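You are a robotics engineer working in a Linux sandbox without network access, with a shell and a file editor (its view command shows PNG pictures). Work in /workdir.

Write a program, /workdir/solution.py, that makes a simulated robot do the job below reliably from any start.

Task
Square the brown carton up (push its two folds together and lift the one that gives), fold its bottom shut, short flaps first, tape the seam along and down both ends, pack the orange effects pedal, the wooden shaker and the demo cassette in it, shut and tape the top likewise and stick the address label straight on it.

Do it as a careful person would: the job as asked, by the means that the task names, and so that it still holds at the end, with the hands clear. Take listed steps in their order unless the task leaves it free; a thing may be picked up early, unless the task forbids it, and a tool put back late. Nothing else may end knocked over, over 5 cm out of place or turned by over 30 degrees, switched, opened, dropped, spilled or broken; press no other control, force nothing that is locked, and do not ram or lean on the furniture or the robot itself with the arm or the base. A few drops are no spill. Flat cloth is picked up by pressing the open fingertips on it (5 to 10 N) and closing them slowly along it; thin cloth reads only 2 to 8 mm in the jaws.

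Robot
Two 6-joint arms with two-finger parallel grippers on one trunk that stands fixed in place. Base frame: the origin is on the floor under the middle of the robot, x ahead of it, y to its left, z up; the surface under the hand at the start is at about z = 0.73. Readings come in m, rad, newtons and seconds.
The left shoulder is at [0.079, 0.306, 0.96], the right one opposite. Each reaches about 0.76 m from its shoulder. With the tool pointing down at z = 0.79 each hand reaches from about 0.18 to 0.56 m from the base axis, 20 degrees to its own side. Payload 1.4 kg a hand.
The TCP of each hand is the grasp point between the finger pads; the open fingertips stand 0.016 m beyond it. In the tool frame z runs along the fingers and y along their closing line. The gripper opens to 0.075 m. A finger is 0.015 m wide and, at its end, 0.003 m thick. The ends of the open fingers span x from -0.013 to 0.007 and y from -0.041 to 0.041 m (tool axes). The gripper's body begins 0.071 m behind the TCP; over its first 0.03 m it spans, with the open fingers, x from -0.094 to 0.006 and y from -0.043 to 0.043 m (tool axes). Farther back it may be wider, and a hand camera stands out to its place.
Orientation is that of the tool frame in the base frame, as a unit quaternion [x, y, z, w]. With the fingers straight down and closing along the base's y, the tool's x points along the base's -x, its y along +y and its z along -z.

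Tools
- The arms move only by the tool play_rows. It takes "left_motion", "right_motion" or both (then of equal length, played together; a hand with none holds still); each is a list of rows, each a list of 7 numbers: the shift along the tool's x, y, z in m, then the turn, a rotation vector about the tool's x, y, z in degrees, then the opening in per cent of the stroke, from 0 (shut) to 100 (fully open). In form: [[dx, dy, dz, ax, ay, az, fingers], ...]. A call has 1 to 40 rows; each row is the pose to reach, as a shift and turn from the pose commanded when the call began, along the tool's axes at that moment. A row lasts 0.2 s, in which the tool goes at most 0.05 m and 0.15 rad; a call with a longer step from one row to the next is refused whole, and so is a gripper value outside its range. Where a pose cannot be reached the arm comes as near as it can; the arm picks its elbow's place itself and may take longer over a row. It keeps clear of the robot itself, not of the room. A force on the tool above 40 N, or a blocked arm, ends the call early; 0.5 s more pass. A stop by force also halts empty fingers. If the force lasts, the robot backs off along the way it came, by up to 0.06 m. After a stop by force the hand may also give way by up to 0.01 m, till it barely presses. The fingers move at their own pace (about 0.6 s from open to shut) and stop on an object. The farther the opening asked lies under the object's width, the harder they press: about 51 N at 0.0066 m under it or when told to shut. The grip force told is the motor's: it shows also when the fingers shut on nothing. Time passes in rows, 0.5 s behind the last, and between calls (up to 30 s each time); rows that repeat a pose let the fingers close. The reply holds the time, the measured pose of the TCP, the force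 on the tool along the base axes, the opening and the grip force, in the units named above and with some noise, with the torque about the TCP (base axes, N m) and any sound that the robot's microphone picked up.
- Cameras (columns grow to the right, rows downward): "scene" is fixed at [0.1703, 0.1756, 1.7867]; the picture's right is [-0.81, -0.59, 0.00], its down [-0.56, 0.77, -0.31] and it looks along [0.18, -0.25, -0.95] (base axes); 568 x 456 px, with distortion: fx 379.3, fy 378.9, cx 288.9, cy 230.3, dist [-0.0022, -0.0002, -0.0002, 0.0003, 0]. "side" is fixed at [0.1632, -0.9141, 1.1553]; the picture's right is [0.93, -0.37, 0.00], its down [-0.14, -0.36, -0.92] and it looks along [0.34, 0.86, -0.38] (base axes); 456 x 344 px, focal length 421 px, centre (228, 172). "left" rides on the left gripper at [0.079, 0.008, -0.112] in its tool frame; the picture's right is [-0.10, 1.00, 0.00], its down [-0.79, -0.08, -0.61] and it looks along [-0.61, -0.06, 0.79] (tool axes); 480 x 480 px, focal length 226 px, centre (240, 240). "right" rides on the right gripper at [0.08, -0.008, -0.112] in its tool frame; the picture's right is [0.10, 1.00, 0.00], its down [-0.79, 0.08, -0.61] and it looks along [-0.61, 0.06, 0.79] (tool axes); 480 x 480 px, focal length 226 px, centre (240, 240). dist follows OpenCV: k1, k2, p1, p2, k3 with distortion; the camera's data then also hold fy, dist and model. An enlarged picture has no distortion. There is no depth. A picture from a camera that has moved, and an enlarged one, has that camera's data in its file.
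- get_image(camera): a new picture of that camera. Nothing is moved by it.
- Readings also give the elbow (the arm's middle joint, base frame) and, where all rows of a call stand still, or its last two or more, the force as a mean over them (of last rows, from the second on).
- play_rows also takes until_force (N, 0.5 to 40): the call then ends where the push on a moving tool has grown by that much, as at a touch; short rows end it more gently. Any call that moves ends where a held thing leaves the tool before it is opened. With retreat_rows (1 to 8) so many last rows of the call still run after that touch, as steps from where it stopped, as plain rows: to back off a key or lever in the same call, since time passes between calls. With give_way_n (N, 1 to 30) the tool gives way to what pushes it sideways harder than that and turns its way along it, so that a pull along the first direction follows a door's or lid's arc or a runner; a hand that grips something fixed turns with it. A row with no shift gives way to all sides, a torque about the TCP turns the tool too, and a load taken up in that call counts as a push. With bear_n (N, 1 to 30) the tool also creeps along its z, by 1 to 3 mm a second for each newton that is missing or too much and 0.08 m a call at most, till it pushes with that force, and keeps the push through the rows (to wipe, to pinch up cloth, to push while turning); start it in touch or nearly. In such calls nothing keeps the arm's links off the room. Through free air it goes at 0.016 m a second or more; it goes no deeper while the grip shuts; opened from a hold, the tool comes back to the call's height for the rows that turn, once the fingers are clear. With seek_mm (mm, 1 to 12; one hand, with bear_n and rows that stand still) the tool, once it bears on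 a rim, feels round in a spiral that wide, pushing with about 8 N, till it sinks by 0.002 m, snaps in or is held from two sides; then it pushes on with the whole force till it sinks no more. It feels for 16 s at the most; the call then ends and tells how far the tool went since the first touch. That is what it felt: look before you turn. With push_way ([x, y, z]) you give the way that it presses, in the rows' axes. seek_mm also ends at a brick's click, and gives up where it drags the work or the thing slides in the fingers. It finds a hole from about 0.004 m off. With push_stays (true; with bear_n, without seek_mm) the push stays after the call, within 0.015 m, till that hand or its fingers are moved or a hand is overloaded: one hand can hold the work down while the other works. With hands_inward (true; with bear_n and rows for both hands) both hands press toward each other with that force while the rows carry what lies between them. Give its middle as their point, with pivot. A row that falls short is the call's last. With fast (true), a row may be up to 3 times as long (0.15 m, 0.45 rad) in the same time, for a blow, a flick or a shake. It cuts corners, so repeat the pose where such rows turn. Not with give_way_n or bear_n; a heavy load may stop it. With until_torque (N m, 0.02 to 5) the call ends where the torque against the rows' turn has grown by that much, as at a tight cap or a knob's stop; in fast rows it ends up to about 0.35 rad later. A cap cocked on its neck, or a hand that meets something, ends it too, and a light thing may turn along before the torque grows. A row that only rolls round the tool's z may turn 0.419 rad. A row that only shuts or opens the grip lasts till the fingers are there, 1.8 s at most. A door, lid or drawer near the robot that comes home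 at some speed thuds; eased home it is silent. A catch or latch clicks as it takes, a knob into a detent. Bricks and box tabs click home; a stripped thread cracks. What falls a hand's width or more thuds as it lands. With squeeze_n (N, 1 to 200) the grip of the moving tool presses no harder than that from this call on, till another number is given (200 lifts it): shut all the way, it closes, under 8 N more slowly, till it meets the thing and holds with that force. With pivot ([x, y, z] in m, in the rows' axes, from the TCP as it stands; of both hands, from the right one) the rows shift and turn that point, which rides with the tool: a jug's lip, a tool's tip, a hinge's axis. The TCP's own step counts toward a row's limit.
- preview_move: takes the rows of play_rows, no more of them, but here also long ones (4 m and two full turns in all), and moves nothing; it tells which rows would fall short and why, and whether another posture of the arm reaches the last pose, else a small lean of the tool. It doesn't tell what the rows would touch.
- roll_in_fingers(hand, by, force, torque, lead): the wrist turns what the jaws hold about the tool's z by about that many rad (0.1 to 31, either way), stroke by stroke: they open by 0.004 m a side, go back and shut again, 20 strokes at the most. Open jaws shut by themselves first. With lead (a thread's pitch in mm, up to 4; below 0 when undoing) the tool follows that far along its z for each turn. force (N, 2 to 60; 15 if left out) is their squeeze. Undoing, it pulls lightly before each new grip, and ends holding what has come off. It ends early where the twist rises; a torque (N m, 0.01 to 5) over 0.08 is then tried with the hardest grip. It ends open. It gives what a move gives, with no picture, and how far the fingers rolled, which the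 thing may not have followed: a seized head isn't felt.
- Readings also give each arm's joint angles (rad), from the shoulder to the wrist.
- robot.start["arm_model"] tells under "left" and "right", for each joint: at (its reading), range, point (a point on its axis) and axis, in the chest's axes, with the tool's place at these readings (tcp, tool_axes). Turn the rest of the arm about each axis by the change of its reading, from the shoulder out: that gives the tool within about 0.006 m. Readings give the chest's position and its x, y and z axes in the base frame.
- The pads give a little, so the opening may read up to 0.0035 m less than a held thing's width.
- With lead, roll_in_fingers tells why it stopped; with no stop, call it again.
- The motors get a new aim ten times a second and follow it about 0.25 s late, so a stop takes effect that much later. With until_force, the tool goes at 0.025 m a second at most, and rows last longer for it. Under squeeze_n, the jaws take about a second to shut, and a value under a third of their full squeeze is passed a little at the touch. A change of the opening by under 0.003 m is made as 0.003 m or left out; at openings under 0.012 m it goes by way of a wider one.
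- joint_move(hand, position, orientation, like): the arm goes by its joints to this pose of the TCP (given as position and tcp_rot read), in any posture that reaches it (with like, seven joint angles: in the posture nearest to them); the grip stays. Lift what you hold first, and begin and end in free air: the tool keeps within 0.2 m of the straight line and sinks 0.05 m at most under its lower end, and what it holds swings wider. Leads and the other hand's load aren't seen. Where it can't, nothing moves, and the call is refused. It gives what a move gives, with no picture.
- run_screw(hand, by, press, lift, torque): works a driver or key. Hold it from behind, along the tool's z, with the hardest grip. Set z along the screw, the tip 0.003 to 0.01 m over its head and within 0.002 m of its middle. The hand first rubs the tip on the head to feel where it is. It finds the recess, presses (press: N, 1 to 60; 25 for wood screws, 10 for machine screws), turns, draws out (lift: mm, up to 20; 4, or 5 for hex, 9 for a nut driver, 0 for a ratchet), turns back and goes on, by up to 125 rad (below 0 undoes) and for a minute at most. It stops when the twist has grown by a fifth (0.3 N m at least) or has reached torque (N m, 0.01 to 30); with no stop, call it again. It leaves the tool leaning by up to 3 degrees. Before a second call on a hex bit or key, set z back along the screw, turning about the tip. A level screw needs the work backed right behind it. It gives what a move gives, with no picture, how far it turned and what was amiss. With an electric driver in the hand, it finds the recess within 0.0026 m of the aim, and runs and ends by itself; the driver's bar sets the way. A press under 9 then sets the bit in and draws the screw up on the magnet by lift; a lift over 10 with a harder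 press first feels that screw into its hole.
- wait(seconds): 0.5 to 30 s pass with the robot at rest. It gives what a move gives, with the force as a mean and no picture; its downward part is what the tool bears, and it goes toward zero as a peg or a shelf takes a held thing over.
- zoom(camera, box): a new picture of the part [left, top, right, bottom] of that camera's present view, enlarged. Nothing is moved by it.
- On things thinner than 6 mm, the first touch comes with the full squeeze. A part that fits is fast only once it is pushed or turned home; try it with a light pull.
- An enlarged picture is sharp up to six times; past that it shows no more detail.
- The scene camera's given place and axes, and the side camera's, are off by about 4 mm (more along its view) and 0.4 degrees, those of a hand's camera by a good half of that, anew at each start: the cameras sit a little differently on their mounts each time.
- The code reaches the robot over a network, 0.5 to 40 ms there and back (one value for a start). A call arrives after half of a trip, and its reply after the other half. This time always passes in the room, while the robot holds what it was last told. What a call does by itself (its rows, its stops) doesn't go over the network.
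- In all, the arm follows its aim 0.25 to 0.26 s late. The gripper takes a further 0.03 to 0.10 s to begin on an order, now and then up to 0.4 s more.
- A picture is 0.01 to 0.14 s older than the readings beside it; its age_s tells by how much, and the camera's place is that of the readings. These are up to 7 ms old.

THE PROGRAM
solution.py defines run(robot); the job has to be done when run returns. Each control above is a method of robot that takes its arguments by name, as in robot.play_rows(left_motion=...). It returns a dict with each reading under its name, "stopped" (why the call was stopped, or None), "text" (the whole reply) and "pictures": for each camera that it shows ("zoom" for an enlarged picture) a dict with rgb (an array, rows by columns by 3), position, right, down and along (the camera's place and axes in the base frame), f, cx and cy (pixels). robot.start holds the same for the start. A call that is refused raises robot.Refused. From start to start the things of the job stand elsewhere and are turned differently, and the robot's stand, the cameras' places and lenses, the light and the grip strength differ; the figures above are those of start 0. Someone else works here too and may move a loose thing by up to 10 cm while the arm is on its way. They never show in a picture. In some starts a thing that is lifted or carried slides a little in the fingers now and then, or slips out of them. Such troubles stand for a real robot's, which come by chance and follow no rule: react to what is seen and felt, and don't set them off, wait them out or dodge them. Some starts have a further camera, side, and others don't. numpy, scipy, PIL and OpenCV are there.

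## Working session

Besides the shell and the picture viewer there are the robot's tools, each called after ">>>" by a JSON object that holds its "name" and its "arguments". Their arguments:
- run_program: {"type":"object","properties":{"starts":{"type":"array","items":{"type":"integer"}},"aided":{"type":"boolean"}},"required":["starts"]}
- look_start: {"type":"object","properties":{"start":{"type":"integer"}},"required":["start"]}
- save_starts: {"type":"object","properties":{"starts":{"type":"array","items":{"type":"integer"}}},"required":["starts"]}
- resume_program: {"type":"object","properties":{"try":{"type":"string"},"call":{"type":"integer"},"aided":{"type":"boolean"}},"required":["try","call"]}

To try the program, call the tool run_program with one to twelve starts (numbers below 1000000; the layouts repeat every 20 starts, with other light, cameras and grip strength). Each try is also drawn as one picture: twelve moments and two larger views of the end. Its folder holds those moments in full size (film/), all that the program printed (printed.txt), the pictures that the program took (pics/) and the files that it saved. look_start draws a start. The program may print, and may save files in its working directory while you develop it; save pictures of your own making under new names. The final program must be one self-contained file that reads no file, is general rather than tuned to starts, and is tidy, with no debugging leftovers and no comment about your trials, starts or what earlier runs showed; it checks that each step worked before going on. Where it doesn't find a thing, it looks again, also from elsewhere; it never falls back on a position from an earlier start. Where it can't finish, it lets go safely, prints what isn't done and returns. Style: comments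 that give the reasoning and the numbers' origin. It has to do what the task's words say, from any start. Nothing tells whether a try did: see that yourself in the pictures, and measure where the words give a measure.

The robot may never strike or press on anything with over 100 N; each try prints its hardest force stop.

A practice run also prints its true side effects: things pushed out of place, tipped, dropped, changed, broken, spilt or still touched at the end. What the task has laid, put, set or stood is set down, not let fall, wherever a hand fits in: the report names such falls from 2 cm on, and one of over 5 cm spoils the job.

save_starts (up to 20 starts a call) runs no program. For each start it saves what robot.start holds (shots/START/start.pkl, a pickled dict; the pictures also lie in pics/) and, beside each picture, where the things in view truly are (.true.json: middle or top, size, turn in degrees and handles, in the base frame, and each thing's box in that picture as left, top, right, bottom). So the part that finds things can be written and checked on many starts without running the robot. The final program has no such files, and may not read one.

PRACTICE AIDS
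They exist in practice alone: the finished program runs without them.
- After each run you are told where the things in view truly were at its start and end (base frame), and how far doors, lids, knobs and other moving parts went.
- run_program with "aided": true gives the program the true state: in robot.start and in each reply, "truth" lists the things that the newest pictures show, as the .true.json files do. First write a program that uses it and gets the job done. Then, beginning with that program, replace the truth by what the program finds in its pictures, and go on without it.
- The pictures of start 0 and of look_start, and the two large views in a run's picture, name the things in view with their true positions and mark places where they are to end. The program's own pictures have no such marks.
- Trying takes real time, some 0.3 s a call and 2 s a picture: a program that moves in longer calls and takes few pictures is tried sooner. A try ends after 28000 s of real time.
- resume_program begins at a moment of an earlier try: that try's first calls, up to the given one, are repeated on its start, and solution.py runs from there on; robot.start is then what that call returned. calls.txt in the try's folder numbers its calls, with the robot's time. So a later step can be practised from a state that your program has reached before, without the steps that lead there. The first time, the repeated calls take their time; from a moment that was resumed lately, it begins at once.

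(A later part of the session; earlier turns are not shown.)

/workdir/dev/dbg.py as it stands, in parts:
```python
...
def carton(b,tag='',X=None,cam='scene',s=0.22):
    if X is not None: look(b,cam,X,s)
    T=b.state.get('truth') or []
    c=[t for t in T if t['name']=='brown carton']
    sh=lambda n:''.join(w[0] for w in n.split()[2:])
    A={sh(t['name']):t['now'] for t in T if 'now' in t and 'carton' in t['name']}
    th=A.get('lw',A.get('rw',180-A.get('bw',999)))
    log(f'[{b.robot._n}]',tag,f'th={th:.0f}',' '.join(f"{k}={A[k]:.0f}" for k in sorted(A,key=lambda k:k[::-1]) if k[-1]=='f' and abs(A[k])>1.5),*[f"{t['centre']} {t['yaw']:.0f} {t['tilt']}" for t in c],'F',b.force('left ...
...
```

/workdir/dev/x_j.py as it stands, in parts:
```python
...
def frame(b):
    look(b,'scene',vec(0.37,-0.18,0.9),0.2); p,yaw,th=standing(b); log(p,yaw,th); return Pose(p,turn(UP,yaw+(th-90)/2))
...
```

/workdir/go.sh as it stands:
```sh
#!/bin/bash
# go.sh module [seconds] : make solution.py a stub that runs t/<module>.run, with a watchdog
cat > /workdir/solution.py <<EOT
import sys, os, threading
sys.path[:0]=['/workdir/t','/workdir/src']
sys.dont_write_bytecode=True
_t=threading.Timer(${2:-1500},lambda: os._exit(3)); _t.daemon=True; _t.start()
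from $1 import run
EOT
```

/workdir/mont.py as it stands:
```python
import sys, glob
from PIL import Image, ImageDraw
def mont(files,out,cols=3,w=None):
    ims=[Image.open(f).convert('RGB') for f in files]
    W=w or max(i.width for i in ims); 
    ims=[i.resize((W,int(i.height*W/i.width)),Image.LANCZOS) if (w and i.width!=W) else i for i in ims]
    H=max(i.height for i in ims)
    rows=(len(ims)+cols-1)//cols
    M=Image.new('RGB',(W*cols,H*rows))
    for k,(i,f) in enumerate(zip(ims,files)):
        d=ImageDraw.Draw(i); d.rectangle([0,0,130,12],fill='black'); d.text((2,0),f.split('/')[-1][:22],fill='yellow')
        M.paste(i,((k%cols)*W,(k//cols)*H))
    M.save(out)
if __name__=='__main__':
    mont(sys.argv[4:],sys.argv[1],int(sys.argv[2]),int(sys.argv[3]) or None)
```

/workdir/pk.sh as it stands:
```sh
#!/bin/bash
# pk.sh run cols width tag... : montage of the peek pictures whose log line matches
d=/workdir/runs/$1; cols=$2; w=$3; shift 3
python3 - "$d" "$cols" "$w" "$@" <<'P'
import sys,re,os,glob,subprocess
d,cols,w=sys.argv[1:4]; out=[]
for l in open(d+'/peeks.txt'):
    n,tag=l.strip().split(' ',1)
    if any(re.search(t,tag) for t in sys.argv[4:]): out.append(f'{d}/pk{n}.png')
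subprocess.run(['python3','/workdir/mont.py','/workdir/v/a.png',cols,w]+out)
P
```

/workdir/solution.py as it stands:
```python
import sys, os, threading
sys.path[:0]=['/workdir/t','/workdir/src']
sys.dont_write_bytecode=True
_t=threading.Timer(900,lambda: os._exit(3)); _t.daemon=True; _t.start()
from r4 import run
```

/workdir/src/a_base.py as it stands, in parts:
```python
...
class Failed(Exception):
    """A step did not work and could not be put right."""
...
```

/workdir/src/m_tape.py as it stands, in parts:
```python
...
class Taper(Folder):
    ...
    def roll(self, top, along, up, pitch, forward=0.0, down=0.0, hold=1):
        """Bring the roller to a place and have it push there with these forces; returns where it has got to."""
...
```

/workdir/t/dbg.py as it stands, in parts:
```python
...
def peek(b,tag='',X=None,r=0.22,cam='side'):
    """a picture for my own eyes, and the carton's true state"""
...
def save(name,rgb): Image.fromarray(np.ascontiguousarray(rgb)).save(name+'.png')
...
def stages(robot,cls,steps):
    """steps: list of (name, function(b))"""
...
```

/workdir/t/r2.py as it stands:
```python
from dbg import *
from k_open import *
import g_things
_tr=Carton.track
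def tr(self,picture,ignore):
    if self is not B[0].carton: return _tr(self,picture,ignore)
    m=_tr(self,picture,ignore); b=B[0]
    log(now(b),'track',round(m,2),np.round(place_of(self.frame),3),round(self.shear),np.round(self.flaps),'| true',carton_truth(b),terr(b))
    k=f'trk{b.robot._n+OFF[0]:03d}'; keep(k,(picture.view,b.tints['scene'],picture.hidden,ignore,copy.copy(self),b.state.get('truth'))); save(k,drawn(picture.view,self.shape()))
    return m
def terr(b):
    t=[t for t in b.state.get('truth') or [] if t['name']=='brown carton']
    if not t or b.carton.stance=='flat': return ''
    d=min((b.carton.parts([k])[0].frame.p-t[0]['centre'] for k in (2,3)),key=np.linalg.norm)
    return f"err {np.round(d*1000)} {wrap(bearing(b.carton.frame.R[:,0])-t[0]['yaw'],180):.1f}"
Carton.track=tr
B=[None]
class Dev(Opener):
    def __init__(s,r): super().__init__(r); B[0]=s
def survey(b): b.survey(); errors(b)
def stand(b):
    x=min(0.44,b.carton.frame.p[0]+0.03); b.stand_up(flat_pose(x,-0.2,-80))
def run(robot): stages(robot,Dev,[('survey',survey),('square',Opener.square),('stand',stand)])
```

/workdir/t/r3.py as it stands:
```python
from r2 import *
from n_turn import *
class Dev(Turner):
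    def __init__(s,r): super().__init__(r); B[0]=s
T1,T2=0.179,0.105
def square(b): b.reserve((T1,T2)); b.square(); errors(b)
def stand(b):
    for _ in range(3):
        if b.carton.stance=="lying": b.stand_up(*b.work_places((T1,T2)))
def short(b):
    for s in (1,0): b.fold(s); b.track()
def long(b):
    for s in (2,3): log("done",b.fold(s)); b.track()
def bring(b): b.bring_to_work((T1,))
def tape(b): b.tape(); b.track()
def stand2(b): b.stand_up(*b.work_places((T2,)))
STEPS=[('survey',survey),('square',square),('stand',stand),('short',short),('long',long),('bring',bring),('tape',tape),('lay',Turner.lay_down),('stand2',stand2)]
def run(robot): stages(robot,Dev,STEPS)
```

View /workdir/v/a.png

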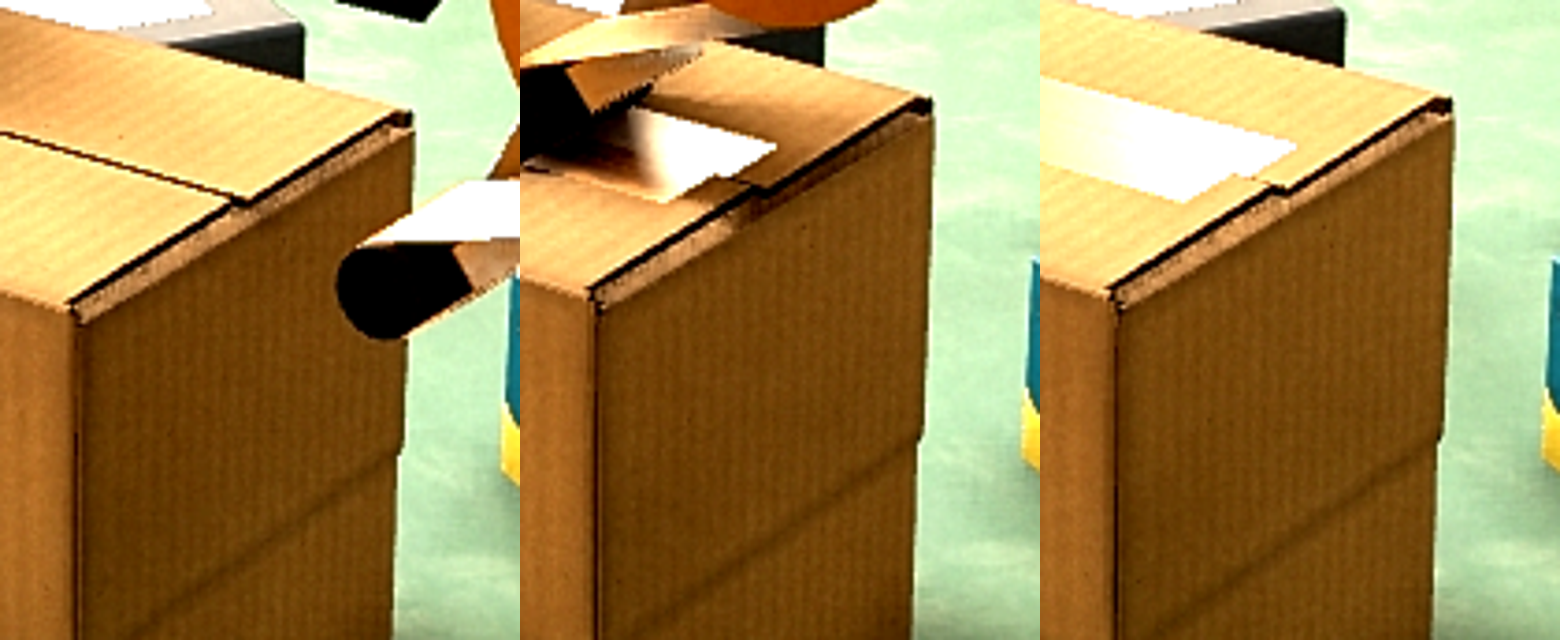

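```bash
cd /workdir; ls runs | tail -8; for r in 076_start5 077_start5; do echo == $r; cat runs/$r/peeks.txt | cut -c1-40; grep "roll\|!!" runs/$r/log.txt | cut -c1-110 | head -24; done; grep -n "roll\|def \|press" runs/048_start9/log.txt | head -40 | cut -c1-160
```

```text
071_start5
072_start5
073_start5
074_start5
075_start5
076_start5
077_start5
078_start5
== 076_start5
259 held [-0.0401 -0.0017  0.1752] [-0.3
273 first end
281 top
284 anchor [-0.0853  0.0408  0.1782] [-1
298 failed
[260 t=393] roll [-140.  -55.  -10.    0.    0.] [-142.   -2.  -56.] [ 1.  0. -0.]
[261 t=395] roll [-120.  -55.  -10.    2.    0.] [-121.   -1.  -56.] [ 3.  0. -0.]
[262 t=396] roll [-116.  -55.  -10.    4.    0.] [-119.   -1.  -55.] [ 5. -1.  1.]
[263 t=398] roll [-119.  -12.  -10.    4.    0.] [-119.   -2.  -18.] [ 4.  1. -0.]
[264 t=399] roll [-119.   -9.  -10.    4.    0.] [-119.   -3.  -15.] [3. 0. 0.]
[265 t=400] roll [-119.   -6.  -10.    4.    0.] [-119.   -3.  -12.] [ 3. -0. -0.]
[266 t=401] roll [-119.   -3.  -10.    4.    0.] [-119.   -3.   -9.] [ 3. -1.  0.]
[267 t=402] roll [-119.   -0.  -10.    4.    0.] [-119.   -3.   -5.] [ 3. -0.  1.]
[268 t=403] roll [-116.    3.  -10.    4.    0.] [-113.   -1.    4.] [2. 0. 1.]
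[269 t=404] roll [-113.    6.  -10.    4.    0.] [-68. -10.  12.] [ 0. -0.  1.]
[270 t=406] roll [-58.  12.  -5.   2.   3.] [-31.  -9.  10.] [1. 0. 4.]
[271 t=408] roll [-44.  12.  -5.   2.   5.] [-22.  -8.  10.] [ 2. -0.  6.]
[272 t=409] roll [-30.  12.  -5.   2.   5.] [-9. -7. 10.] [0. 0. 5.]
[277 t=422] roll [20. 10. 15.  1.  6.] [26.  1.  9.] [1. 1. 6.]
[278 t=426] roll [50. 10. 35.  1.  6.] [57.  2.  8.] [ 0. -0.  6.]
[279 t=429] roll [70. 10. 55.  1.  6.] [73.  1.  6.] [ 1. -1.  6.]
[280 t=432] roll [85. 10. 78.  1.  6.] [86.  1.  5.] [ 0. -1.  6.]
[283 t=440]   !! ['left hand out of reach, approached as far as the arm can: row 12 (row 12: the arm would mee
[285 t=441]   !! ['right hand out of reach, approached as far as the arm can: row 1 (row 1: the arm would meet
[285 t=441] roll [92.  5. 78.  2.  4.] [86.  1.  5.] [ 1. -1.  6.]
[286 t=442]   !! ['right hand out of reach, approached as far as the arm can: row 1 (row 1: the arm would meet
[286 t=442] roll [98.  5. 78.  2.  4.] [86.  1.  5.] [ 1. -1.  6.]
[287 t=443]   !! ['right hand out of reach, approached as far as the arm can: row 1 (row 1: the arm would meet
[287 t=443] roll [104.   5.  78.   2.   4.] [86.  1.  5.] [2. 1. 6.]
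== 077_start5
11:[23] press 2 s -119 lat 1 z -50 psi -11 F [-2.1  0.2  0.6] L 19 90.3 89.5 [-1.  0.  0.] 
12:[25] press 6 s -114 lat 0 z -50 psi -11 F [-5.9 -0.1  1.4] L 20 90.3 89.6 [-1.  0.  0.] 
13:[27] press 9 s -110 lat -0 z -49 psi -12 F [-7.1 -0.2  0.3] L 21 90.3 89.8 [-1.  0.  0.] cat: runs/077_start5/peeks.txt: No such file or directory
```

```bash
cd /workdir; python3 -c "
from PIL import Image
import numpy as np
ims=[]
for n in (259,273,281):
    im=np.array(Image.open(f'runs/076_start5/pk{n}.png').convert('RGB')).astype(float)
    c=im[60:260,170:390]
    c=np.clip((c-20)*1.8,0,255).astype('uint8')
    ims.append(np.array(Image.fromarray(c).resize((520,473),Image.BICUBIC)))
Image.fromarray(np.hstack(ims)).save('v/a.png')
"; for r in 048 049 050 051 052; do echo == $r; ls -d runs/${r}_*; head -40 runs/${r}_*/log.txt | cut -c1-120 | head -24; done; ls runs/050_start9
```

```text
== 048
runs/048_start9
resume /workdir/ck/192.00_1.5596_0.8332.pkl 192.00_1.5596_0.8333
turn 2
[5 t=201] grasp right: p [ 0.3776 -0.5966  0.7532] lag [ 3.3  0.4 -0. ] rot [-0.2 -0.3  0.1] F [0.  0.7 0.2] w 0.0218 q 
[9 t=212] there right: p [ 0.4445 -0.3533  1.0991] lag [ -6.9  -1.6 -25.8] rot [ 2.6  5.7 -1.5] F [ 1.4 -0.8 -2.9] w 0.0
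[{'name': 'red tape gun', 'centre': [0.441, -0.368, 1.05], 'size': [0.307, 0.125, 0.058], 'yaw': 126.0, 'tilt': 89, 'foo
MARK getgun call 182 t=213
(np.float64(1.0144549646771541), 40, 0, -1)
[18] held s -160 lat -0 z -2 psi -10 F [ 0.  -0.8 -0.7] L 20 90.3 89.4 [-1.  0.  0.] 
MARK hold call 188 t=223
[21] near s -139 lat -0 z -51 psi -10 F [-0.5 -0.3  0.7] L 19 90.3 89.5 [-1.  0.  0.] 
[23] press 2 s -119 lat 1 z -50 psi -11 F [-2.1  0.2  0.6] L 19 90.3 89.5 [-1.  0.  0.] 
[25] press 6 s -114 lat 0 z -50 psi -11 F [-5.9 -0.1  1.4] L 20 90.3 89.6 [-1.  0.  0.] 
[27] press 9 s -110 lat -0 z -49 psi -12 F [-7.1 -0.2  0.3] L 21 90.3 89.8 [-1.  0.  0.] 
[29] up s -112 lat -0 z -31 psi -12 F [-6.2 -0.9 -1.7] L 18 90.3 89.8 [-1.  0.  0.] 
[31] up s -112 lat 0 z -14 psi -12 F [-6.1 -0.2 -0.2] L 20 90.3 89.8 [-1.  0.  0.] 
[33] round 30 s -112 lat -8 z -10 psi -7 F [-7.4  0.6 -0.4] L 19 90.3 89.9 [-1.  0.  0.] 
[35] round 60 s -113 lat -17 z -16 psi -2 F [-5.5  0.9 -0.2] L 18 90.3 89.9 [-1.  0.  0.] 
[37] round 90 s -116 lat -27 z -22 psi 5 F [-2.6  1.7  1. ] L 18 90.3 89.9 [-1.  0.  0.] 
[39] top s -115 lat -30 z -20 psi 8 F [-5.8  0.8  1.1] L 18 90.3 90.0 [-1.  0.  0.] 
[41] top s -113 lat -31 z -17 psi 13 F [-7.7  0.6  0. ] L 19 90.3 90.0 [-1.  0.  0.] 
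MARK wall call 212 t=245
== 049
runs/049_start9
resume /workdir/ck/223.30_1.1425_1.1763.pkl 223.30_1.1425_1.1762
[5] press s -116 lat 2 z -54 psi -10 F [-4.4  0.6  0.8] L 19 90.3 89.6 [-1.  0.  0.] 
-0.008 [-0.117  -0.0131] [ 1.5 -3.8 -4.9]
-0.004 [-0.1152 -0.0055] [ 1.6 -3.5 -3.3]
0.0 [-0.1081  0.0017] [ 0.9 -3.1 -3.1]
[10] over s -108 lat 1 z 2 psi -11 F [-3.2 -0.4  1.2] L 19 90.3 89.8 [-1.  0.  0.] 
[12] top s -118 lat -11 z -22 psi -4 F [-2.5 -0.1  1.4] L 18 90.3 89.8 [-1.  0.  0.] 
[14] top s -115 lat -12 z -25 psi 2 F [-6.7  0.6  0.5] L 19 90.3 89.8 [-1.  0.  0.] 
[16] top s -108 lat -14 z -21 psi 8 F [-10.6   0.9  -0.3] L 19 90.3 89.8 [-2. -1.  0.] 
MARK top call 204 t=241
[array([0.53, 0.09]), array([0.3 , 0.06]), array([0.16, 0.03]), array([-0.07,  0.  ])]
    left z [-0.26 -0.83 -0.5 ] cam [-0.96  0.14  0.26] q [0.5  0.81 1.33 0.68 0.56 0.68] m 0.52
[19] released s -6 lat -31 z -31 psi -6 F [-0.6  0.3  1.2] L 1 90.0 89.7 [-122.   -0.    0.] 
[23] H2 s -6 lat -32 z -32 psi -6 F [-1.2 -0.2  1. ] L 16 89.9 89.7 [-122.   -1.    0.] 
MARK swap call 211 t=254
[26] top s -11 lat -42 z -55 psi 27 F [-5.5 -0.8  1.3] L 16 89.9 89.7 [-132.    1.    0.] 
[28] top s -5 lat -42 z -17 psi 57 F [-8.6 -1.3  4.9] L 16 89.8 90.1 [-138.    2.    0.] 
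[30] top s 28 lat -42 z 1 psi 72 F [-9.7 -3.7  4.6] L 16 89.8 90.3 [-158.   12.    0.] 
0.106 [0.0981 0.0077] [ 1.  -0.8  1.9]
0.112 [0.1073 0.008 ] [ 1.5 -1.5  2.4]
0.118 [0.1142 0.0084] [ 0.3 -1.2  1.3]
0.124 [0.1198 0.0084] [-0.2 -2.   1.3]
0.13 [0.1251 0.0088] [-0.4 -1.3  2.8]
0.136 [0.1315 0.0086] [-1.1 -1.4  2.3]
== 050
runs/050_start9
resume /workdir/ck/223.30_1.1425_1.1763.pkl 223.30_1.1425_1.1762
[5] press s -116 lat 2 z -54 psi -10 F [-4.4  0.6  0.8] L 19 90.3 89.6 [-1.  0.  0.] 
-0.009 [-0.1163 -0.0149]
-0.006 [-0.1162 -0.0118]
-0.003 [-0.1157 -0.0086]
-0.0 [-0.1089  0.0001]
0.003 [-0.0646  0.0062]
[12] over s -65 lat -12 z 6 psi -18 F [ 0.1 -0.9 -0.1] L 19 90.3 89.8 [-1.  0.  0.] 
[14] top s -29 lat -6 z 6 psi -9 F [-0.2 -0.4  3.6] L 18 90.3 89.8 [-1.  0.  0.] 
[16] top s -22 lat -5 z 6 psi -8 F [-0.9 -0.2  7. ] L 18 90.3 89.8 [-1.  0.  0.] 
[18] top s -10 lat -6 z 6 psi -8 F [-0.6  0.5  6.1] L 18 90.3 89.8 [-1.  0.  0.] 
MARK top call 206 t=243
[array([0.53, 0.09]), array([0.3 , 0.06]), array([0.16, 0.03]), array([-0.07,  0.  ])]
    left z [-0.26 -0.83 -0.5 ] cam [-0.96  0.14  0.26] q [0.5  0.81 1.33 0.68 0.56 0.68] m 0.52
[21] released s -10 lat -5 z 6 psi -8 F [-0.2  0.7  6.6] L -1 90.3 89.8 [-1.  0.  0.] 
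[25] H2 s -9 lat -5 z 6 psi -8 F [-1.2  0.1  6.9] L 16 90.3 89.8 [-1.  0.  0.] 
MARK swap call 213 t=256
[28] top s 53 lat 5 z 8 psi 17 F [-1.2 -0.7  5. ] L 16 90.3 89.9 [-1.  1.  0.] 
[30] top s 71 lat 3 z 8 psi 44 F [-1.5 -1.5  7. ] L 15 90.3 89.9 [-1.  3.  0.] 
[32] top s 101 lat 1 z 9 psi 57 F [-0.8  0.2  5.2] L 16 90.3 89.9 [-1.  3.  1.] 
0.106 [ 0.1324 -0.0136]
[36] wall s 118 lat -3 z -9 psi 61 F [-0.4 -1.1 -0.6] L 15 90.3 89.9 [-1.  3.  1.] 
[38] wall s 116 lat -1 z -30 psi 59 F [ 4.5 -1.   1.2] L 15 90.3 89.9 [-1.  3.  1.] 
[40] wall s 116 lat -0 z -53 psi 58 F [3.2 0.6 1.4] L 15 90.3 89.9 [-1.  3.  0.] 
== 051
runs/051_start9
resume /workdir/ck/274.60_1.2584_1.3215.pkl 274.60_1.2585_1.3216
[3] psi 48 s 116 lat 2 z -53 psi 48 F [4.  0.8 0.2] L 15 90.3 89.9 [-0.  3.  1.] 
[6] psi 40 s 117 lat 3 z -52 psi 40 F [ 3.8 -0.1  1.2] L 15 90.3 89.9 [-0.  3.  0.] 
[9] psi 33 s 121 lat 4 z -51 psi 33 F [ 4.3 -0.3  0.4] L 16 90.3 89.9 [-0.  3.  0.] 
[12] psi 26 s 123 lat 6 z -49 psi 25 F [4.6 0.5 1.7] L 15 90.3 89.9 [-0.  3.  0.] 
[15] away s 135 lat -0 z -45 psi 30 F [0.1 0.1 0.4] L 16 90.3 89.9 [-0.  3.  1.] 
[18] away s 165 lat 2 z -29 psi 30 F [-0.8 -0.7  0.1] L 15 90.3 89.9 [-0.  3.  1.] 
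[21] away s 121 lat -31 z 13 psi 42 F [-11.4  -3.8  -9.6] L 13 90.2 89.9 [ 5. 19. 12.] 
MARK cut call 249 t=290
== 052
runs/052_start9
resume /workdir/ck/274.60_1.2584_1.3215.pkl 274.60_1.2585_1.3216
[4] psi 33 s 120 lat 4 z -52 psi 33 F [ 3.9 -0.6  0.5] L 16 90.3 89.9 [-0.  3.  0.] 
[7] away s 165 lat -38 z -51 psi 50 F [-0.3  0.2  1.2] L 15 90.3 89.9 [-0.  3.  1.] 
[10] away s 163 lat -70 z -42 psi 51 F [-0.9  0.5 -1.2] L 16 90.3 89.9 [-0.  3.  1.] 
MARK cut call 240 t=288
calls.txt
film
film.png
log.txt
pics
printed.txt
solution.py
```

View /workdir/v/a.png

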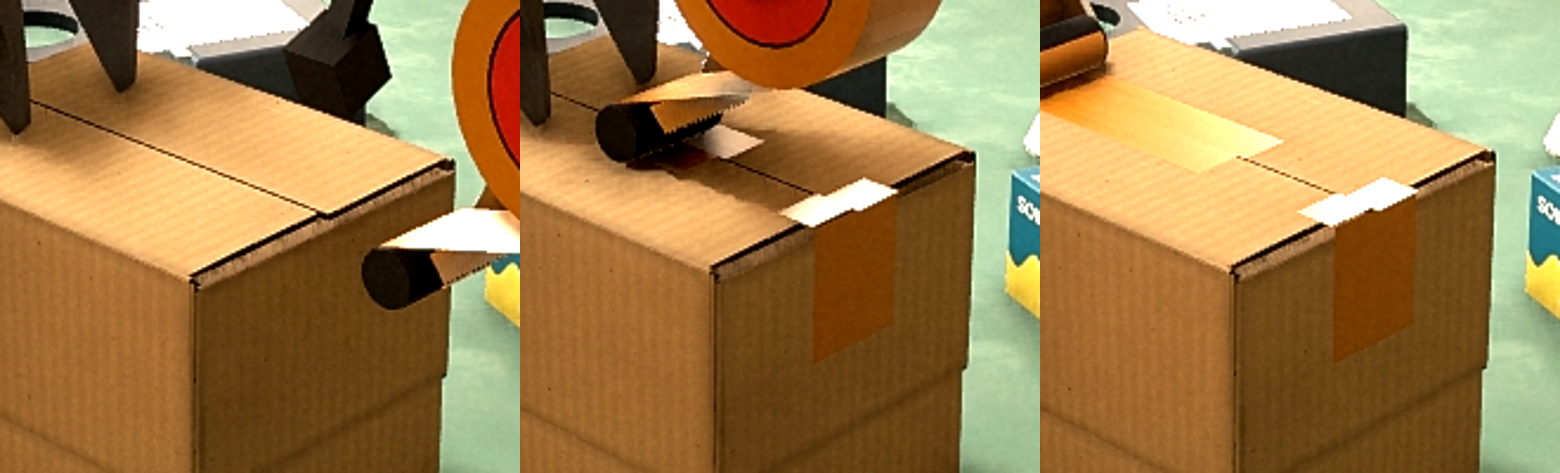

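```bash
cd /workdir
cat > t/e1.py <<'E'
from r3 import *
class X(Dev):
    def first_end(self,top):
        P=lambda tag: peek(self,tag,self.carton.frame(-LONG,0,top-0.03),0.09)
        self.roll(top,-END-0.02,-0.085,-10)
        self.roll(top,-END,-0.085,-10,2,hold=2)
        wall=self.roll(top,-END+0.002,-0.085,-10,2.5,hold=2)[0]
        for f in (3,4,5,6):
            self.roll(top,wall,-0.085,-10,f,hold=2); P(f'e press {f}')
        z=-0.085
        for f in (3,2,1.2,3):
            self.roll(top,wall,z,-10,f,hold=2)
            z+=0.02
            self.roll(top,wall,z,-10,f,hold=2); P(f'e up {f}')
        self.roll(top,wall-0.04,z,-10,0,hold=2); P('e off')
        raise Failed('end')
def run(robot): stages(robot,X,STEPS)
E
./go.sh e1 600
```

```text
(no output)
```

>>> {"name": "resume_program", "arguments": {"try": "078_start5", "call": 228, "aided": true}}

```text
start 5: the program ran to its end; ended at 414 s after 58 calls; force stops 0; side effects: pk carton back bottom is still touched; pk carton front bottom is still touched; pk gun is still touched; picture: runs/079_start5/film.png
truly, at the start (base frame, m): brown carton middle [0.475, -0.085, 0.732], turned -90.0 degrees; orange effects pedal middle [0.336, 0.144, 0.749], turned 178.0 degrees; brown carton inside top [0.43, -0.085, 0.808], turned -90.0 degrees; wooden shaker middle [0.465, 0.149, 0.748], turned -112.0 degrees; demo cassette middle [0.665, -0.16, 0.765], turned -88.0 degrees; address label middle [0.6, 0.155, 0.805], turned -90.0 degrees; woofer middle [0.415, 0.465, 0.759], turned -90.0 degrees; brass thumb nut middle [0.395, 0.563, 0.737], turned -90.0 degrees; brown carton front bottom flap middle [0.386, -0.085, 0.732], turned to 0.0 degrees (shut 90.0, open 0.0); brown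 carton left bottom flap middle [0.39, -0.055, 0.738], turned to 0.0 degrees (shut 90.0, open 0.0); brown carton back bottom flap middle [0.386, -0.235, 0.741], turned to 0.0 degrees (shut 90.0, open 0.0); woofer ring middle [0.415, 0.345, 0.735], turned -90.0 degrees; brown carton right bottom flap middle [0.39, -0.265, 0.734], turned to -0.0 degrees (shut 90.0, open 0.0); brown carton left wall middle [0.475, -0.055, 0.738], turned to 2.0 degrees (shut 90.0, open 0.0); brown carton back wall middle [0.475, -0.235, 0.741], turned to 178.0 degrees (shut 90.0, open 0.0); brown carton right wall middle [0.475, -0.265, 0.734], turned to 2.0 degrees (shut 90.0, open 0.0)
truly, at the end (base frame, m): brown carton middle [0.371, -0.201, 0.856], turned -58.0 degrees; orange effects pedal middle [0.336, 0.144, 0.749], turned 178.0 degrees; brown carton inside top [0.437, -0.16, 0.901], turned -58.0 degrees; wooden shaker middle [0.465, 0.149, 0.748], turned -112.0 degrees; demo cassette middle [0.665, -0.16, 0.765], turned -88.0 degrees; address label middle [0.6, 0.155, 0.805], turned -90.0 degrees; brown carton left bottom flap middle [0.401, -0.104, 0.903], turned to 90.0 degrees (shut 90.0, open 0.0); brown carton front bottom flap middle [0.404, -0.181, 0.907], turned to 90.3 degrees (shut 90.0, open 0.0); brown carton back bottom flap middle [0.471, -0.143, 0.907], turned to 90.3 degrees (shut 90.0, open 0.0); red tape gun middle [0.561, -0.355, 1.034], turned 128.0 degrees; brown carton left wall middle [0.381, -0.071, 0.856], turned to 88.4 degrees (shut 90.0, open 0.0); brown carton back wall middle [0.504, -0.123, 0.856], turned to 91.6 degrees (shut 90.0, open 0.0); brown carton right bottom flap middle [0.475, -0.22, 0.903], turned to 90.0 degrees (shut 90.0, open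 0.0); brown carton left top flap middle [0.381, -0.071, 0.771], turned to -0.0 degrees (shut 90.0, open 0.0); brown carton right wall middle [0.494, -0.253, 0.856], turned to 88.4 degrees (shut 90.0, open 0.0); brown carton front top flap middle [0.372, -0.2, 0.768], turned to 1.5 degrees (shut 90.0, open 0.0)
truly, parts that move: brown carton front bottom flap turns from 90 (shut) to 0 (open) degrees: 0 at the start, 0 to 90.3 on the way, 90.3 at the end; brown carton left bottom flap turns from 90 (shut) to 0 (open) degrees: 0 at the start, 0 to 90 on the way, 90 at the end; brown carton back bottom flap turns from 90 (shut) to 0 (open) degrees: 0 at the start, 0 to 90.3 on the way, 90.3 at the end; brown carton right bottom flap turns from 90 (shut) to 0 (open) degrees: -0 at the start, -0 to 90 on the way, 90 at the end; brown carton left wall turns from 90 (shut) to 0 (open) degrees: 2 at the start, 2 to 88.4 on the way, 88.4 at the end; brown carton back wall turns from 90 (shut) to 0 (open) degrees: 178 at the start, 91.6 to 178 on the way, 91.6 at the end; brown carton right wall turns from 90 (shut) to 0 (open) degrees: 2 at the start, 2 to 88.4 on the way, 88.4 at the end; brown carton front top flap turns from 90 (shut) to 0 (open) degrees: 2 at the start, 1.2 to 2 on the way, 1.5 at the end
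```

```bash
cd /workdir; grep "roll\|!!" runs/079_start5/log.txt | cut -c1-110; ./pk.sh 079_start5 5 320 '^e '
```

```text
[261 t=390] roll [-140.  -85.  -10.    0.    0.] [-142.   -1.  -82.] [-0.  1.  0.]
[262 t=392] roll [-120.  -85.  -10.    2.    0.] [-120.   -2.  -87.] [ 3. -0.  0.]
[263 t=393] roll [-118.  -85.  -10.    2.    0.] [-119.   -2.  -87.] [ 4.  0. -0.]
[264 t=394] roll [-119.  -85.  -10.    3.    0.] [-119.   -2.  -87.] [3. 0. 0.]
[266 t=396] roll [-119.  -85.  -10.    4.    0.] [-118.   -2.  -87.] [3. 0. 0.]
[268 t=397] roll [-119.  -85.  -10.    5.    0.] [-117.   -3.  -87.] [ 4.  0. -0.]
[270 t=398] roll [-119.  -85.  -10.    6.    0.] [-116.   -2.  -87.] [4. 0. 1.]
[272 t=400] roll [-119.  -85.  -10.    3.    0.] [-118.   -3.  -87.] [ 2. -0. -0.]
[273 t=402] roll [-119.  -65.  -10.    3.    0.] [-118.   -3.  -71.] [ 3. -0.  1.]
[275 t=403] roll [-119.  -65.  -10.    2.    0.] [-119.   -2.  -70.] [ 2.  0. -0.]
[276 t=405] roll [-119.  -45.  -10.    2.    0.] [-119.   -3.  -51.] [ 2.  1. -0.]
[278 t=406] roll [-119.  -45.  -10.    1.    0.] [-119.   -2.  -50.] [1. 1. 1.]
[279 t=408] roll [-119.  -25.  -10.    1.    0.] [-119.   -2.  -31.] [ 0. -0. -0.]
[281 t=409] roll [-119.  -25.  -10.    3.    0.] [-118.   -2.  -28.] [ 3. -0.  0.]
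[282 t=411] roll [-119.   -5.  -10.    3.    0.] [-118.   -2.  -11.] [ 3. -0.  0.]
[284 t=414] roll [-159.   -5.  -10.    0.    0.] [-159.   -1.   -5.] [-0. -1.  0.]
```

View /workdir/v/a.png

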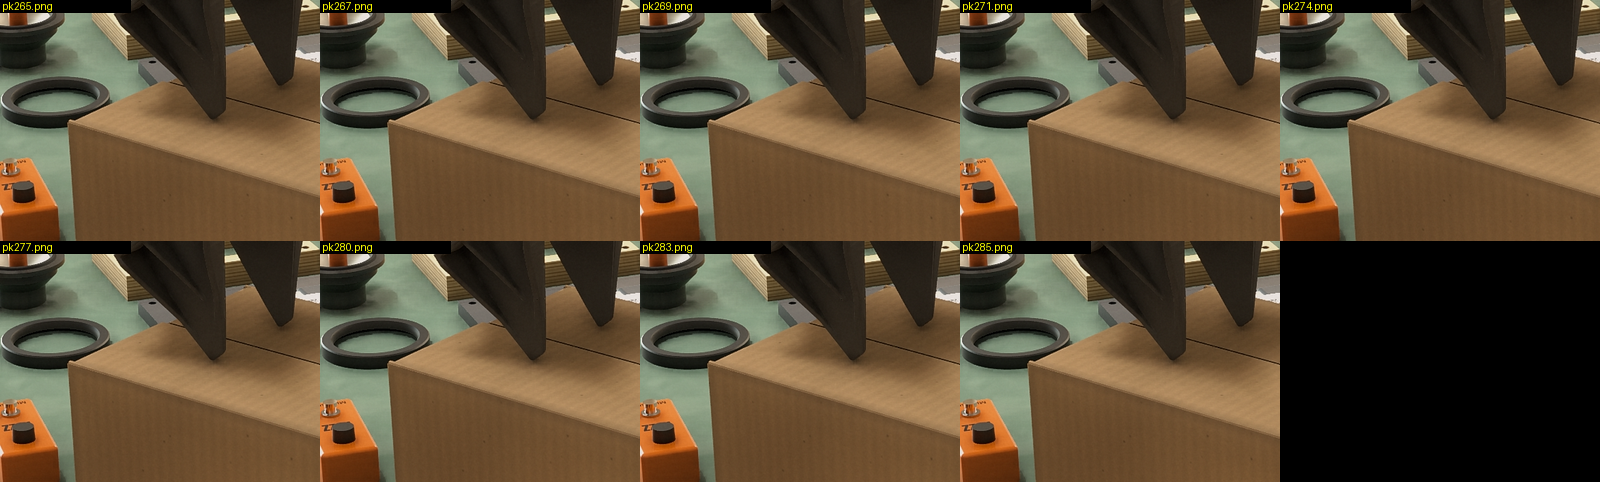

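```bash
cd /workdir; tail -1 runs/079_start5/peeks.txt; python3 -c "
from PIL import Image
import numpy as np
im=np.array(Image.open(f'runs/079_start5/pk286.png').convert('RGB')).astype(float)
c=np.clip((im[60:340,170:456]-20)*1.8,0,255).astype('uint8')
Image.fromarray(c).resize((715,700),Image.BICUBIC).save('v/a.png')"
```

```text
286 failed
```

View /workdir/v/a.png

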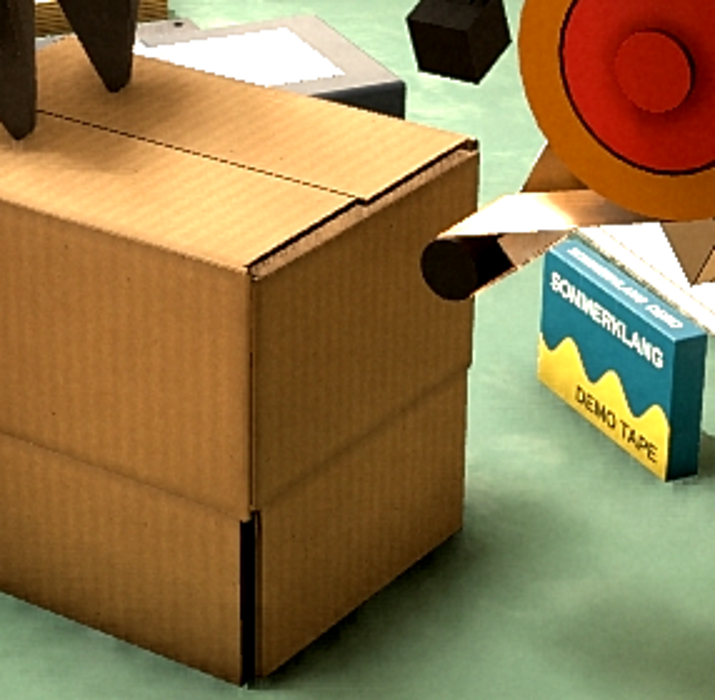

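```bash
cd /workdir; cat > t/e1.py <<'E'
from r3 import *
class Ready(Exception): pass
class X(Dev):
    def first_end(self,top): raise Ready
def ready(b):
    try: b.tape()
    except Ready: pass
def exp(self):
        top=0.179
        P=lambda tag: peek(self,tag,self.carton.frame(LONG,0,top-0.03),0.09)
        z=-0.055
        self.roll(top,-END-0.02,z,-10)
        self.roll(top,-END,z,-10,2,hold=2)
        wall=self.roll(top,-END+0.002,z,-10,2.5,hold=2)[0]
        for f in (3,4,5,6):
            self.roll(top,wall,z,-10,f,hold=2); P(f'e press {f}')
        for f in (3,2,1.2,3):
            self.roll(top,wall,z,-10,f,hold=2)
            z+=0.015
            self.roll(top,wall,z,-10,f,hold=2); P(f'e up {f}')
        self.roll(top,wall-0.04,z,-10,0,hold=2); P('e off')
S=STEPS[:6]+[('ready',ready),('exp',exp)]
def run(robot): stages(robot,X,S)
E
./go.sh e1 600
```

```text
(no output)
```

>>> {"name": "resume_program", "arguments": {"try": "078_start5", "call": 228, "aided": true}}

```text
start 5: the program ran to its end; ended at 416 s after 59 calls; force stops 0; side effects: pk carton back bottom is still touched; pk carton front bottom is still touched; pk gun is still touched; picture: runs/080_start5/film.png
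truly, at the start (base frame, m): brown carton middle [0.475, -0.085, 0.732], turned -90.0 degrees; orange effects pedal middle [0.336, 0.144, 0.749], turned 178.0 degrees; brown carton inside top [0.43, -0.085, 0.808], turned -90.0 degrees; wooden shaker middle [0.465, 0.149, 0.748], turned -112.0 degrees; demo cassette middle [0.665, -0.16, 0.765], turned -88.0 degrees; address label middle [0.6, 0.155, 0.805], turned -90.0 degrees; woofer middle [0.415, 0.465, 0.759], turned -90.0 degrees; brass thumb nut middle [0.395, 0.563, 0.737], turned -90.0 degrees; brown carton front bottom flap middle [0.386, -0.085, 0.732], turned to 0.0 degrees (shut 90.0, open 0.0); brown carton left bottom flap middle [0.39, -0.055, 0.738], turned to 0.0 degrees (shut 90.0, open 0.0); brown carton back bottom flap middle [0.386, -0.235, 0.741], turned to 0.0 degrees (shut 90.0, open 0.0); woofer ring middle [0.415, 0.345, 0.735], turned -90.0 degrees; brown carton right bottom flap middle [0.39, -0.265, 0.734], turned to -0.0 degrees (shut 90.0, open 0.0); brown carton left wall middle [0.475, -0.055, 0.738], turned to 2.0 degrees (shut 90.0, open 0.0); brown carton back wall middle [0.475, -0.235, 0.741], turned to 178.0 degrees (shut 90.0, open 0.0); brown carton right wall middle [0.475, -0.265, 0.734], turned to 2.0 degrees (shut 90.0, open 0.0)
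truly, at the end (base frame, m): brown carton middle [0.371, -0.201, 0.856], turned -58.0 degrees; orange effects pedal middle [0.336, 0.144, 0.749], turned 178.0 degrees; brown carton inside top [0.436, -0.16, 0.901], turned -58.0 degrees; wooden shaker middle [0.465, 0.149, 0.748], turned -112.0 degrees; demo cassette middle [0.665, -0.16, 0.765], turned -88.0 degrees; address label middle [0.6, 0.155, 0.805], turned -90.0 degrees; brown carton left bottom flap middle [0.4, -0.104, 0.903], turned to 90.0 degrees (shut 90.0, open 0.0); brown carton front bottom flap middle [0.403, -0.181, 0.907], turned to 90.3 degrees (shut 90.0, open 0.0); brown carton back bottom flap middle [0.471, -0.143, 0.907], turned to 90.3 degrees (shut 90.0, open 0.0); red tape gun middle [0.561, -0.355, 1.043], turned 127.0 degrees; brown carton left wall middle [0.381, -0.071, 0.856], turned to 88.5 degrees (shut 90.0, open 0.0); brown carton back wall middle [0.504, -0.123, 0.856], turned to 91.5 degrees (shut 90.0, open 0.0); brown carton right bottom flap middle [0.474, -0.22, 0.903], turned to 90.0 degrees (shut 90.0, open 0.0); brown carton left top flap middle [0.381, -0.071, 0.771], turned to -0.0 degrees (shut 90.0, open 0.0); brown carton right wall middle [0.494, -0.253, 0.856], turned to 88.5 degrees (shut 90.0, open 0.0); brown carton front top flap middle [0.372, -0.2, 0.768], turned to 1.5 degrees (shut 90.0, open 0.0)
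truly, parts that move: brown carton front bottom flap turns from 90 (shut) to 0 (open) degrees: 0 at the start, 0 to 90.3 on the way, 90.3 at the end; brown carton left bottom flap turns from 90 (shut) to 0 (open) degrees: 0 at the start, 0 to 90 on the way, 90 at the end; brown carton back bottom flap turns from 90 (shut) to 0 (open) degrees: 0 at the start, 0 to 90.3 on the way, 90.3 at the end; brown carton right bottom flap turns from 90 (shut) to 0 (open) degrees: -0 at the start, -0 to 90 on the way, 90 at the end; brown carton left wall turns from 90 (shut) to 0 (open) degrees: 2 at the start, 2 to 88.5 on the way, 88.5 at the end; brown carton back wall turns from 90 (shut) to 0 (open) degrees: 178 at the start, 91.5 to 178 on the way, 91.5 at the end; brown carton right wall turns from 90 (shut) to 0 (open) degrees: 2 at the start, 2 to 88.5 on the way, 88.5 at the end; brown carton front top flap turns from 90 (shut) to 0 (open) degrees: 1.7 at the start, 1.5 to 1.7 on the way, 1.5 at the end
```

```bash
cd /workdir; grep "roll\|!!\|MARK" runs/080_start5/log.txt | cut -c1-110; ./pk.sh 080_start5 5 320 '^e '
```

```text
MARK ready call 261 t=389 real 46
[262 t=391] roll [-140.  -55.  -10.    0.    0.] [-142.   -2.  -57.] [ 0. -0.  1.]
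[263 t=393] roll [-120.  -55.  -10.    2.    0.] [-121.   -1.  -56.] [3. 1. 1.]
[264 t=394] roll [-118.  -55.  -10.    2.    0.] [-119.   -1.  -56.] [ 3. -0.  0.]
[265 t=396] roll [-119.  -55.  -10.    3.    0.] [-119.   -1.  -56.] [ 3. -0.  1.]
[267 t=397] roll [-119.  -55.  -10.    4.    0.] [-118.   -2.  -56.] [ 4. -1.  1.]
[269 t=398] roll [-119.  -55.  -10.    5.    0.] [-117.   -2.  -57.] [4. 1. 1.]
[271 t=400] roll [-119.  -55.  -10.    6.    0.] [-115.   -2.  -56.] [5. 0. 1.]
[273 t=402] roll [-119.  -55.  -10.    3.    0.] [-118.   -2.  -56.] [ 3. -0. -2.]
[274 t=403] roll [-119.  -40.  -10.    3.    0.] [-118.   -3.  -45.] [ 3.  0. -1.]
[276 t=405] roll [-119.  -40.  -10.    2.    0.] [-119.   -2.  -44.] [ 1.  0. -0.]
[277 t=406] roll [-119.  -25.  -10.    2.    0.] [-119.   -3.  -31.] [1. 1. 0.]
[279 t=407] roll [-119.  -25.  -10.    1.    0.] [-120.   -2.  -30.] [ 0. -1.  0.]
[280 t=408] roll [-119.  -10.  -10.    1.    0.] [-120.   -2.  -15.] [ 0. -0. -0.]
[282 t=410] roll [-119.  -10.  -10.    3.    0.] [-118.   -2.  -14.] [ 2. -0.  0.]
[283 t=412] roll [-119.    5.  -10.    3.    0.] [-117.   -2.    1.] [ 2. -1.  1.]
[285 t=414] roll [-159.    5.  -10.    0.    0.] [-157.   -0.    5.] [ 0. -0. -0.]
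MARK exp call 287 t=416 real 35
```

View /workdir/v/a.png

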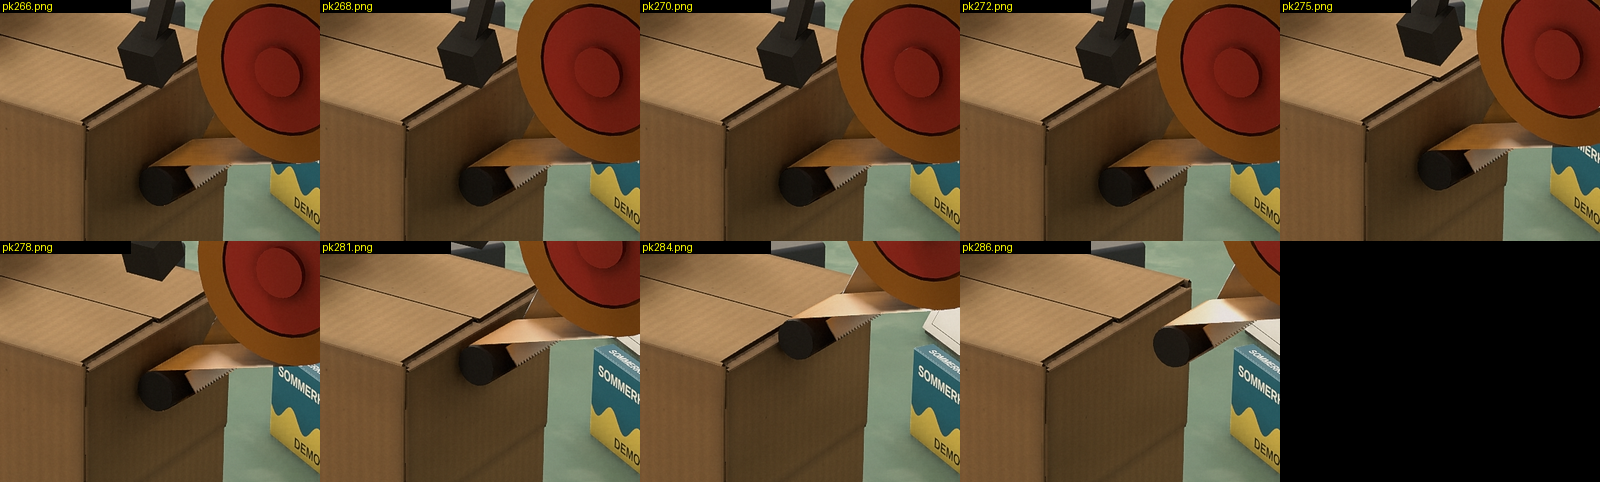

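```bash
cd /workdir; cat > t/e2.py <<'E'
from e1 import *
def exp(self):
        top=0.179
        P=lambda tag: peek(self,tag,self.carton.frame(LONG,0,top-0.03),0.09)
        z=-0.065
        self.roll(top,-END-0.02,z,-10)
        self.roll(top,-END,z,-10,2,hold=2)
        wall=self.roll(top,-END+0.002,z,-10,2.5,hold=2)[0]
        for f in (6,5,4,3):
            self.roll(top,wall,z,-10,f,hold=2)
            z+=0.016
            self.roll(top,wall,z,-10,f,hold=2); P(f'e up {f}')
            log([ (t['centre'],t['yaw'],t['tilt']) for t in self.state['truth'] if 'gun' in t['name']], self.state['right_ft_torque'])
        self.roll(top,wall-0.04,z,-10,0,hold=2); P('e off')
S=STEPS[:6]+[('ready',ready),('exp',exp)]
def run(robot): stages(robot,X,S)
E
./go.sh e2 600
```

```text
(no output)
```

>>> {"name": "resume_program", "arguments": {"try": "080_start5", "call": 261, "aided": true}}

```text
start 5: the program ran to its end; ended at 411 s after 18 calls; force stops 0; side effects: pk carton back bottom is still touched; pk carton front bottom is still touched; pk gun is still touched; picture: runs/081_start5/film.png
truly, at the start (base frame, m): brown carton middle [0.475, -0.085, 0.732], turned -90.0 degrees; orange effects pedal middle [0.336, 0.144, 0.749], turned 178.0 degrees; brown carton inside top [0.43, -0.085, 0.808], turned -90.0 degrees; wooden shaker middle [0.465, 0.149, 0.748], turned -112.0 degrees; demo cassette middle [0.665, -0.16, 0.765], turned -88.0 degrees; address label middle [0.6, 0.155, 0.805], turned -90.0 degrees; woofer middle [0.415, 0.465, 0.759], turned -90.0 degrees; brass thumb nut middle [0.395, 0.563, 0.737], turned -90.0 degrees; brown carton front bottom flap middle [0.386, -0.085, 0.732], turned to 0.0 degrees (shut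 90.0, open 0.0); brown carton left bottom flap middle [0.39, -0.055, 0.738], turned to 0.0 degrees (shut 90.0, open 0.0); brown carton back bottom flap middle [0.386, -0.235, 0.741], turned to 0.0 degrees (shut 90.0, open 0.0); woofer ring middle [0.415, 0.345, 0.735], turned -90.0 degrees; brown carton right bottom flap middle [0.39, -0.265, 0.734], turned to -0.0 degrees (shut 90.0, open 0.0); brown carton left wall middle [0.475, -0.055, 0.738], turned to 2.0 degrees (shut 90.0, open 0.0); brown carton back wall middle [0.475, -0.235, 0.741], turned to 178.0 degrees (shut 90.0, open 0.0); brown carton right wall middle [0.475, -0.265, 0.734], turned to 2.0 degrees (shut 90.0, open 0.0)
truly, at the end (base frame, m): brown carton middle [0.371, -0.201, 0.856], turned -58.0 degrees; orange effects pedal middle [0.336, 0.144, 0.749], turned 178.0 degrees; brown carton inside top [0.436, -0.16, 0.901], turned -58.0 degrees; wooden shaker middle [0.465, 0.149, 0.748], turned -112.0 degrees; demo cassette middle [0.665, -0.16, 0.765], turned -88.0 degrees; address label middle [0.6, 0.155, 0.805], turned -90.0 degrees; brown carton left bottom flap middle [0.4, -0.104, 0.903], turned to 90.0 degrees (shut 90.0, open 0.0); brown carton front bottom flap middle [0.403, -0.181, 0.907], turned to 90.3 degrees (shut 90.0, open 0.0); brown carton back bottom flap middle [0.471, -0.143, 0.907], turned to 90.3 degrees (shut 90.0, open 0.0); red tape gun middle [0.559, -0.355, 1.037], turned 128.0 degrees; brown carton left wall middle [0.381, -0.071, 0.856], turned to 88.5 degrees (shut 90.0, open 0.0); brown carton back wall middle [0.504, -0.123, 0.856], turned to 91.5 degrees (shut 90.0, open 0.0); brown carton right bottom flap middle [0.474, -0.22, 0.903], turned to 90.0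 degrees (shut 90.0, open 0.0); brown carton left top flap middle [0.381, -0.071, 0.771], turned to -0.0 degrees (shut 90.0, open 0.0); brown carton right wall middle [0.494, -0.253, 0.856], turned to 88.5 degrees (shut 90.0, open 0.0); brown carton front top flap middle [0.372, -0.2, 0.768], turned to 1.5 degrees (shut 90.0, open 0.0)
truly, parts that move: brown carton front bottom flap turns from 90 (shut) to 0 (open) degrees: 0 at the start, 0 to 90.3 on the way, 90.3 at the end; brown carton left bottom flap turns from 90 (shut) to 0 (open) degrees: 0 at the start, 0 to 90 on the way, 90 at the end; brown carton back bottom flap turns from 90 (shut) to 0 (open) degrees: 0 at the start, 0 to 90.3 on the way, 90.3 at the end; brown carton right bottom flap turns from 90 (shut) to 0 (open) degrees: -0 at the start, -0 to 90 on the way, 90 at the end; brown carton left wall turns from 90 (shut) to 0 (open) degrees: 2 at the start, 2 to 88.5 on the way, 88.5 at the end; brown carton back wall turns from 90 (shut) to 0 (open) degrees: 178 at the start, 91.5 to 178 on the way, 91.5 at the end; brown carton right wall turns from 90 (shut) to 0 (open) degrees: 2 at the start, 2 to 88.5 on the way, 88.5 at the end; brown carton front top flap turns from 90 (shut) to 0 (open) degrees: 1.7 at the start, 1.5 to 1.7 on the way, 1.5 at the end
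```

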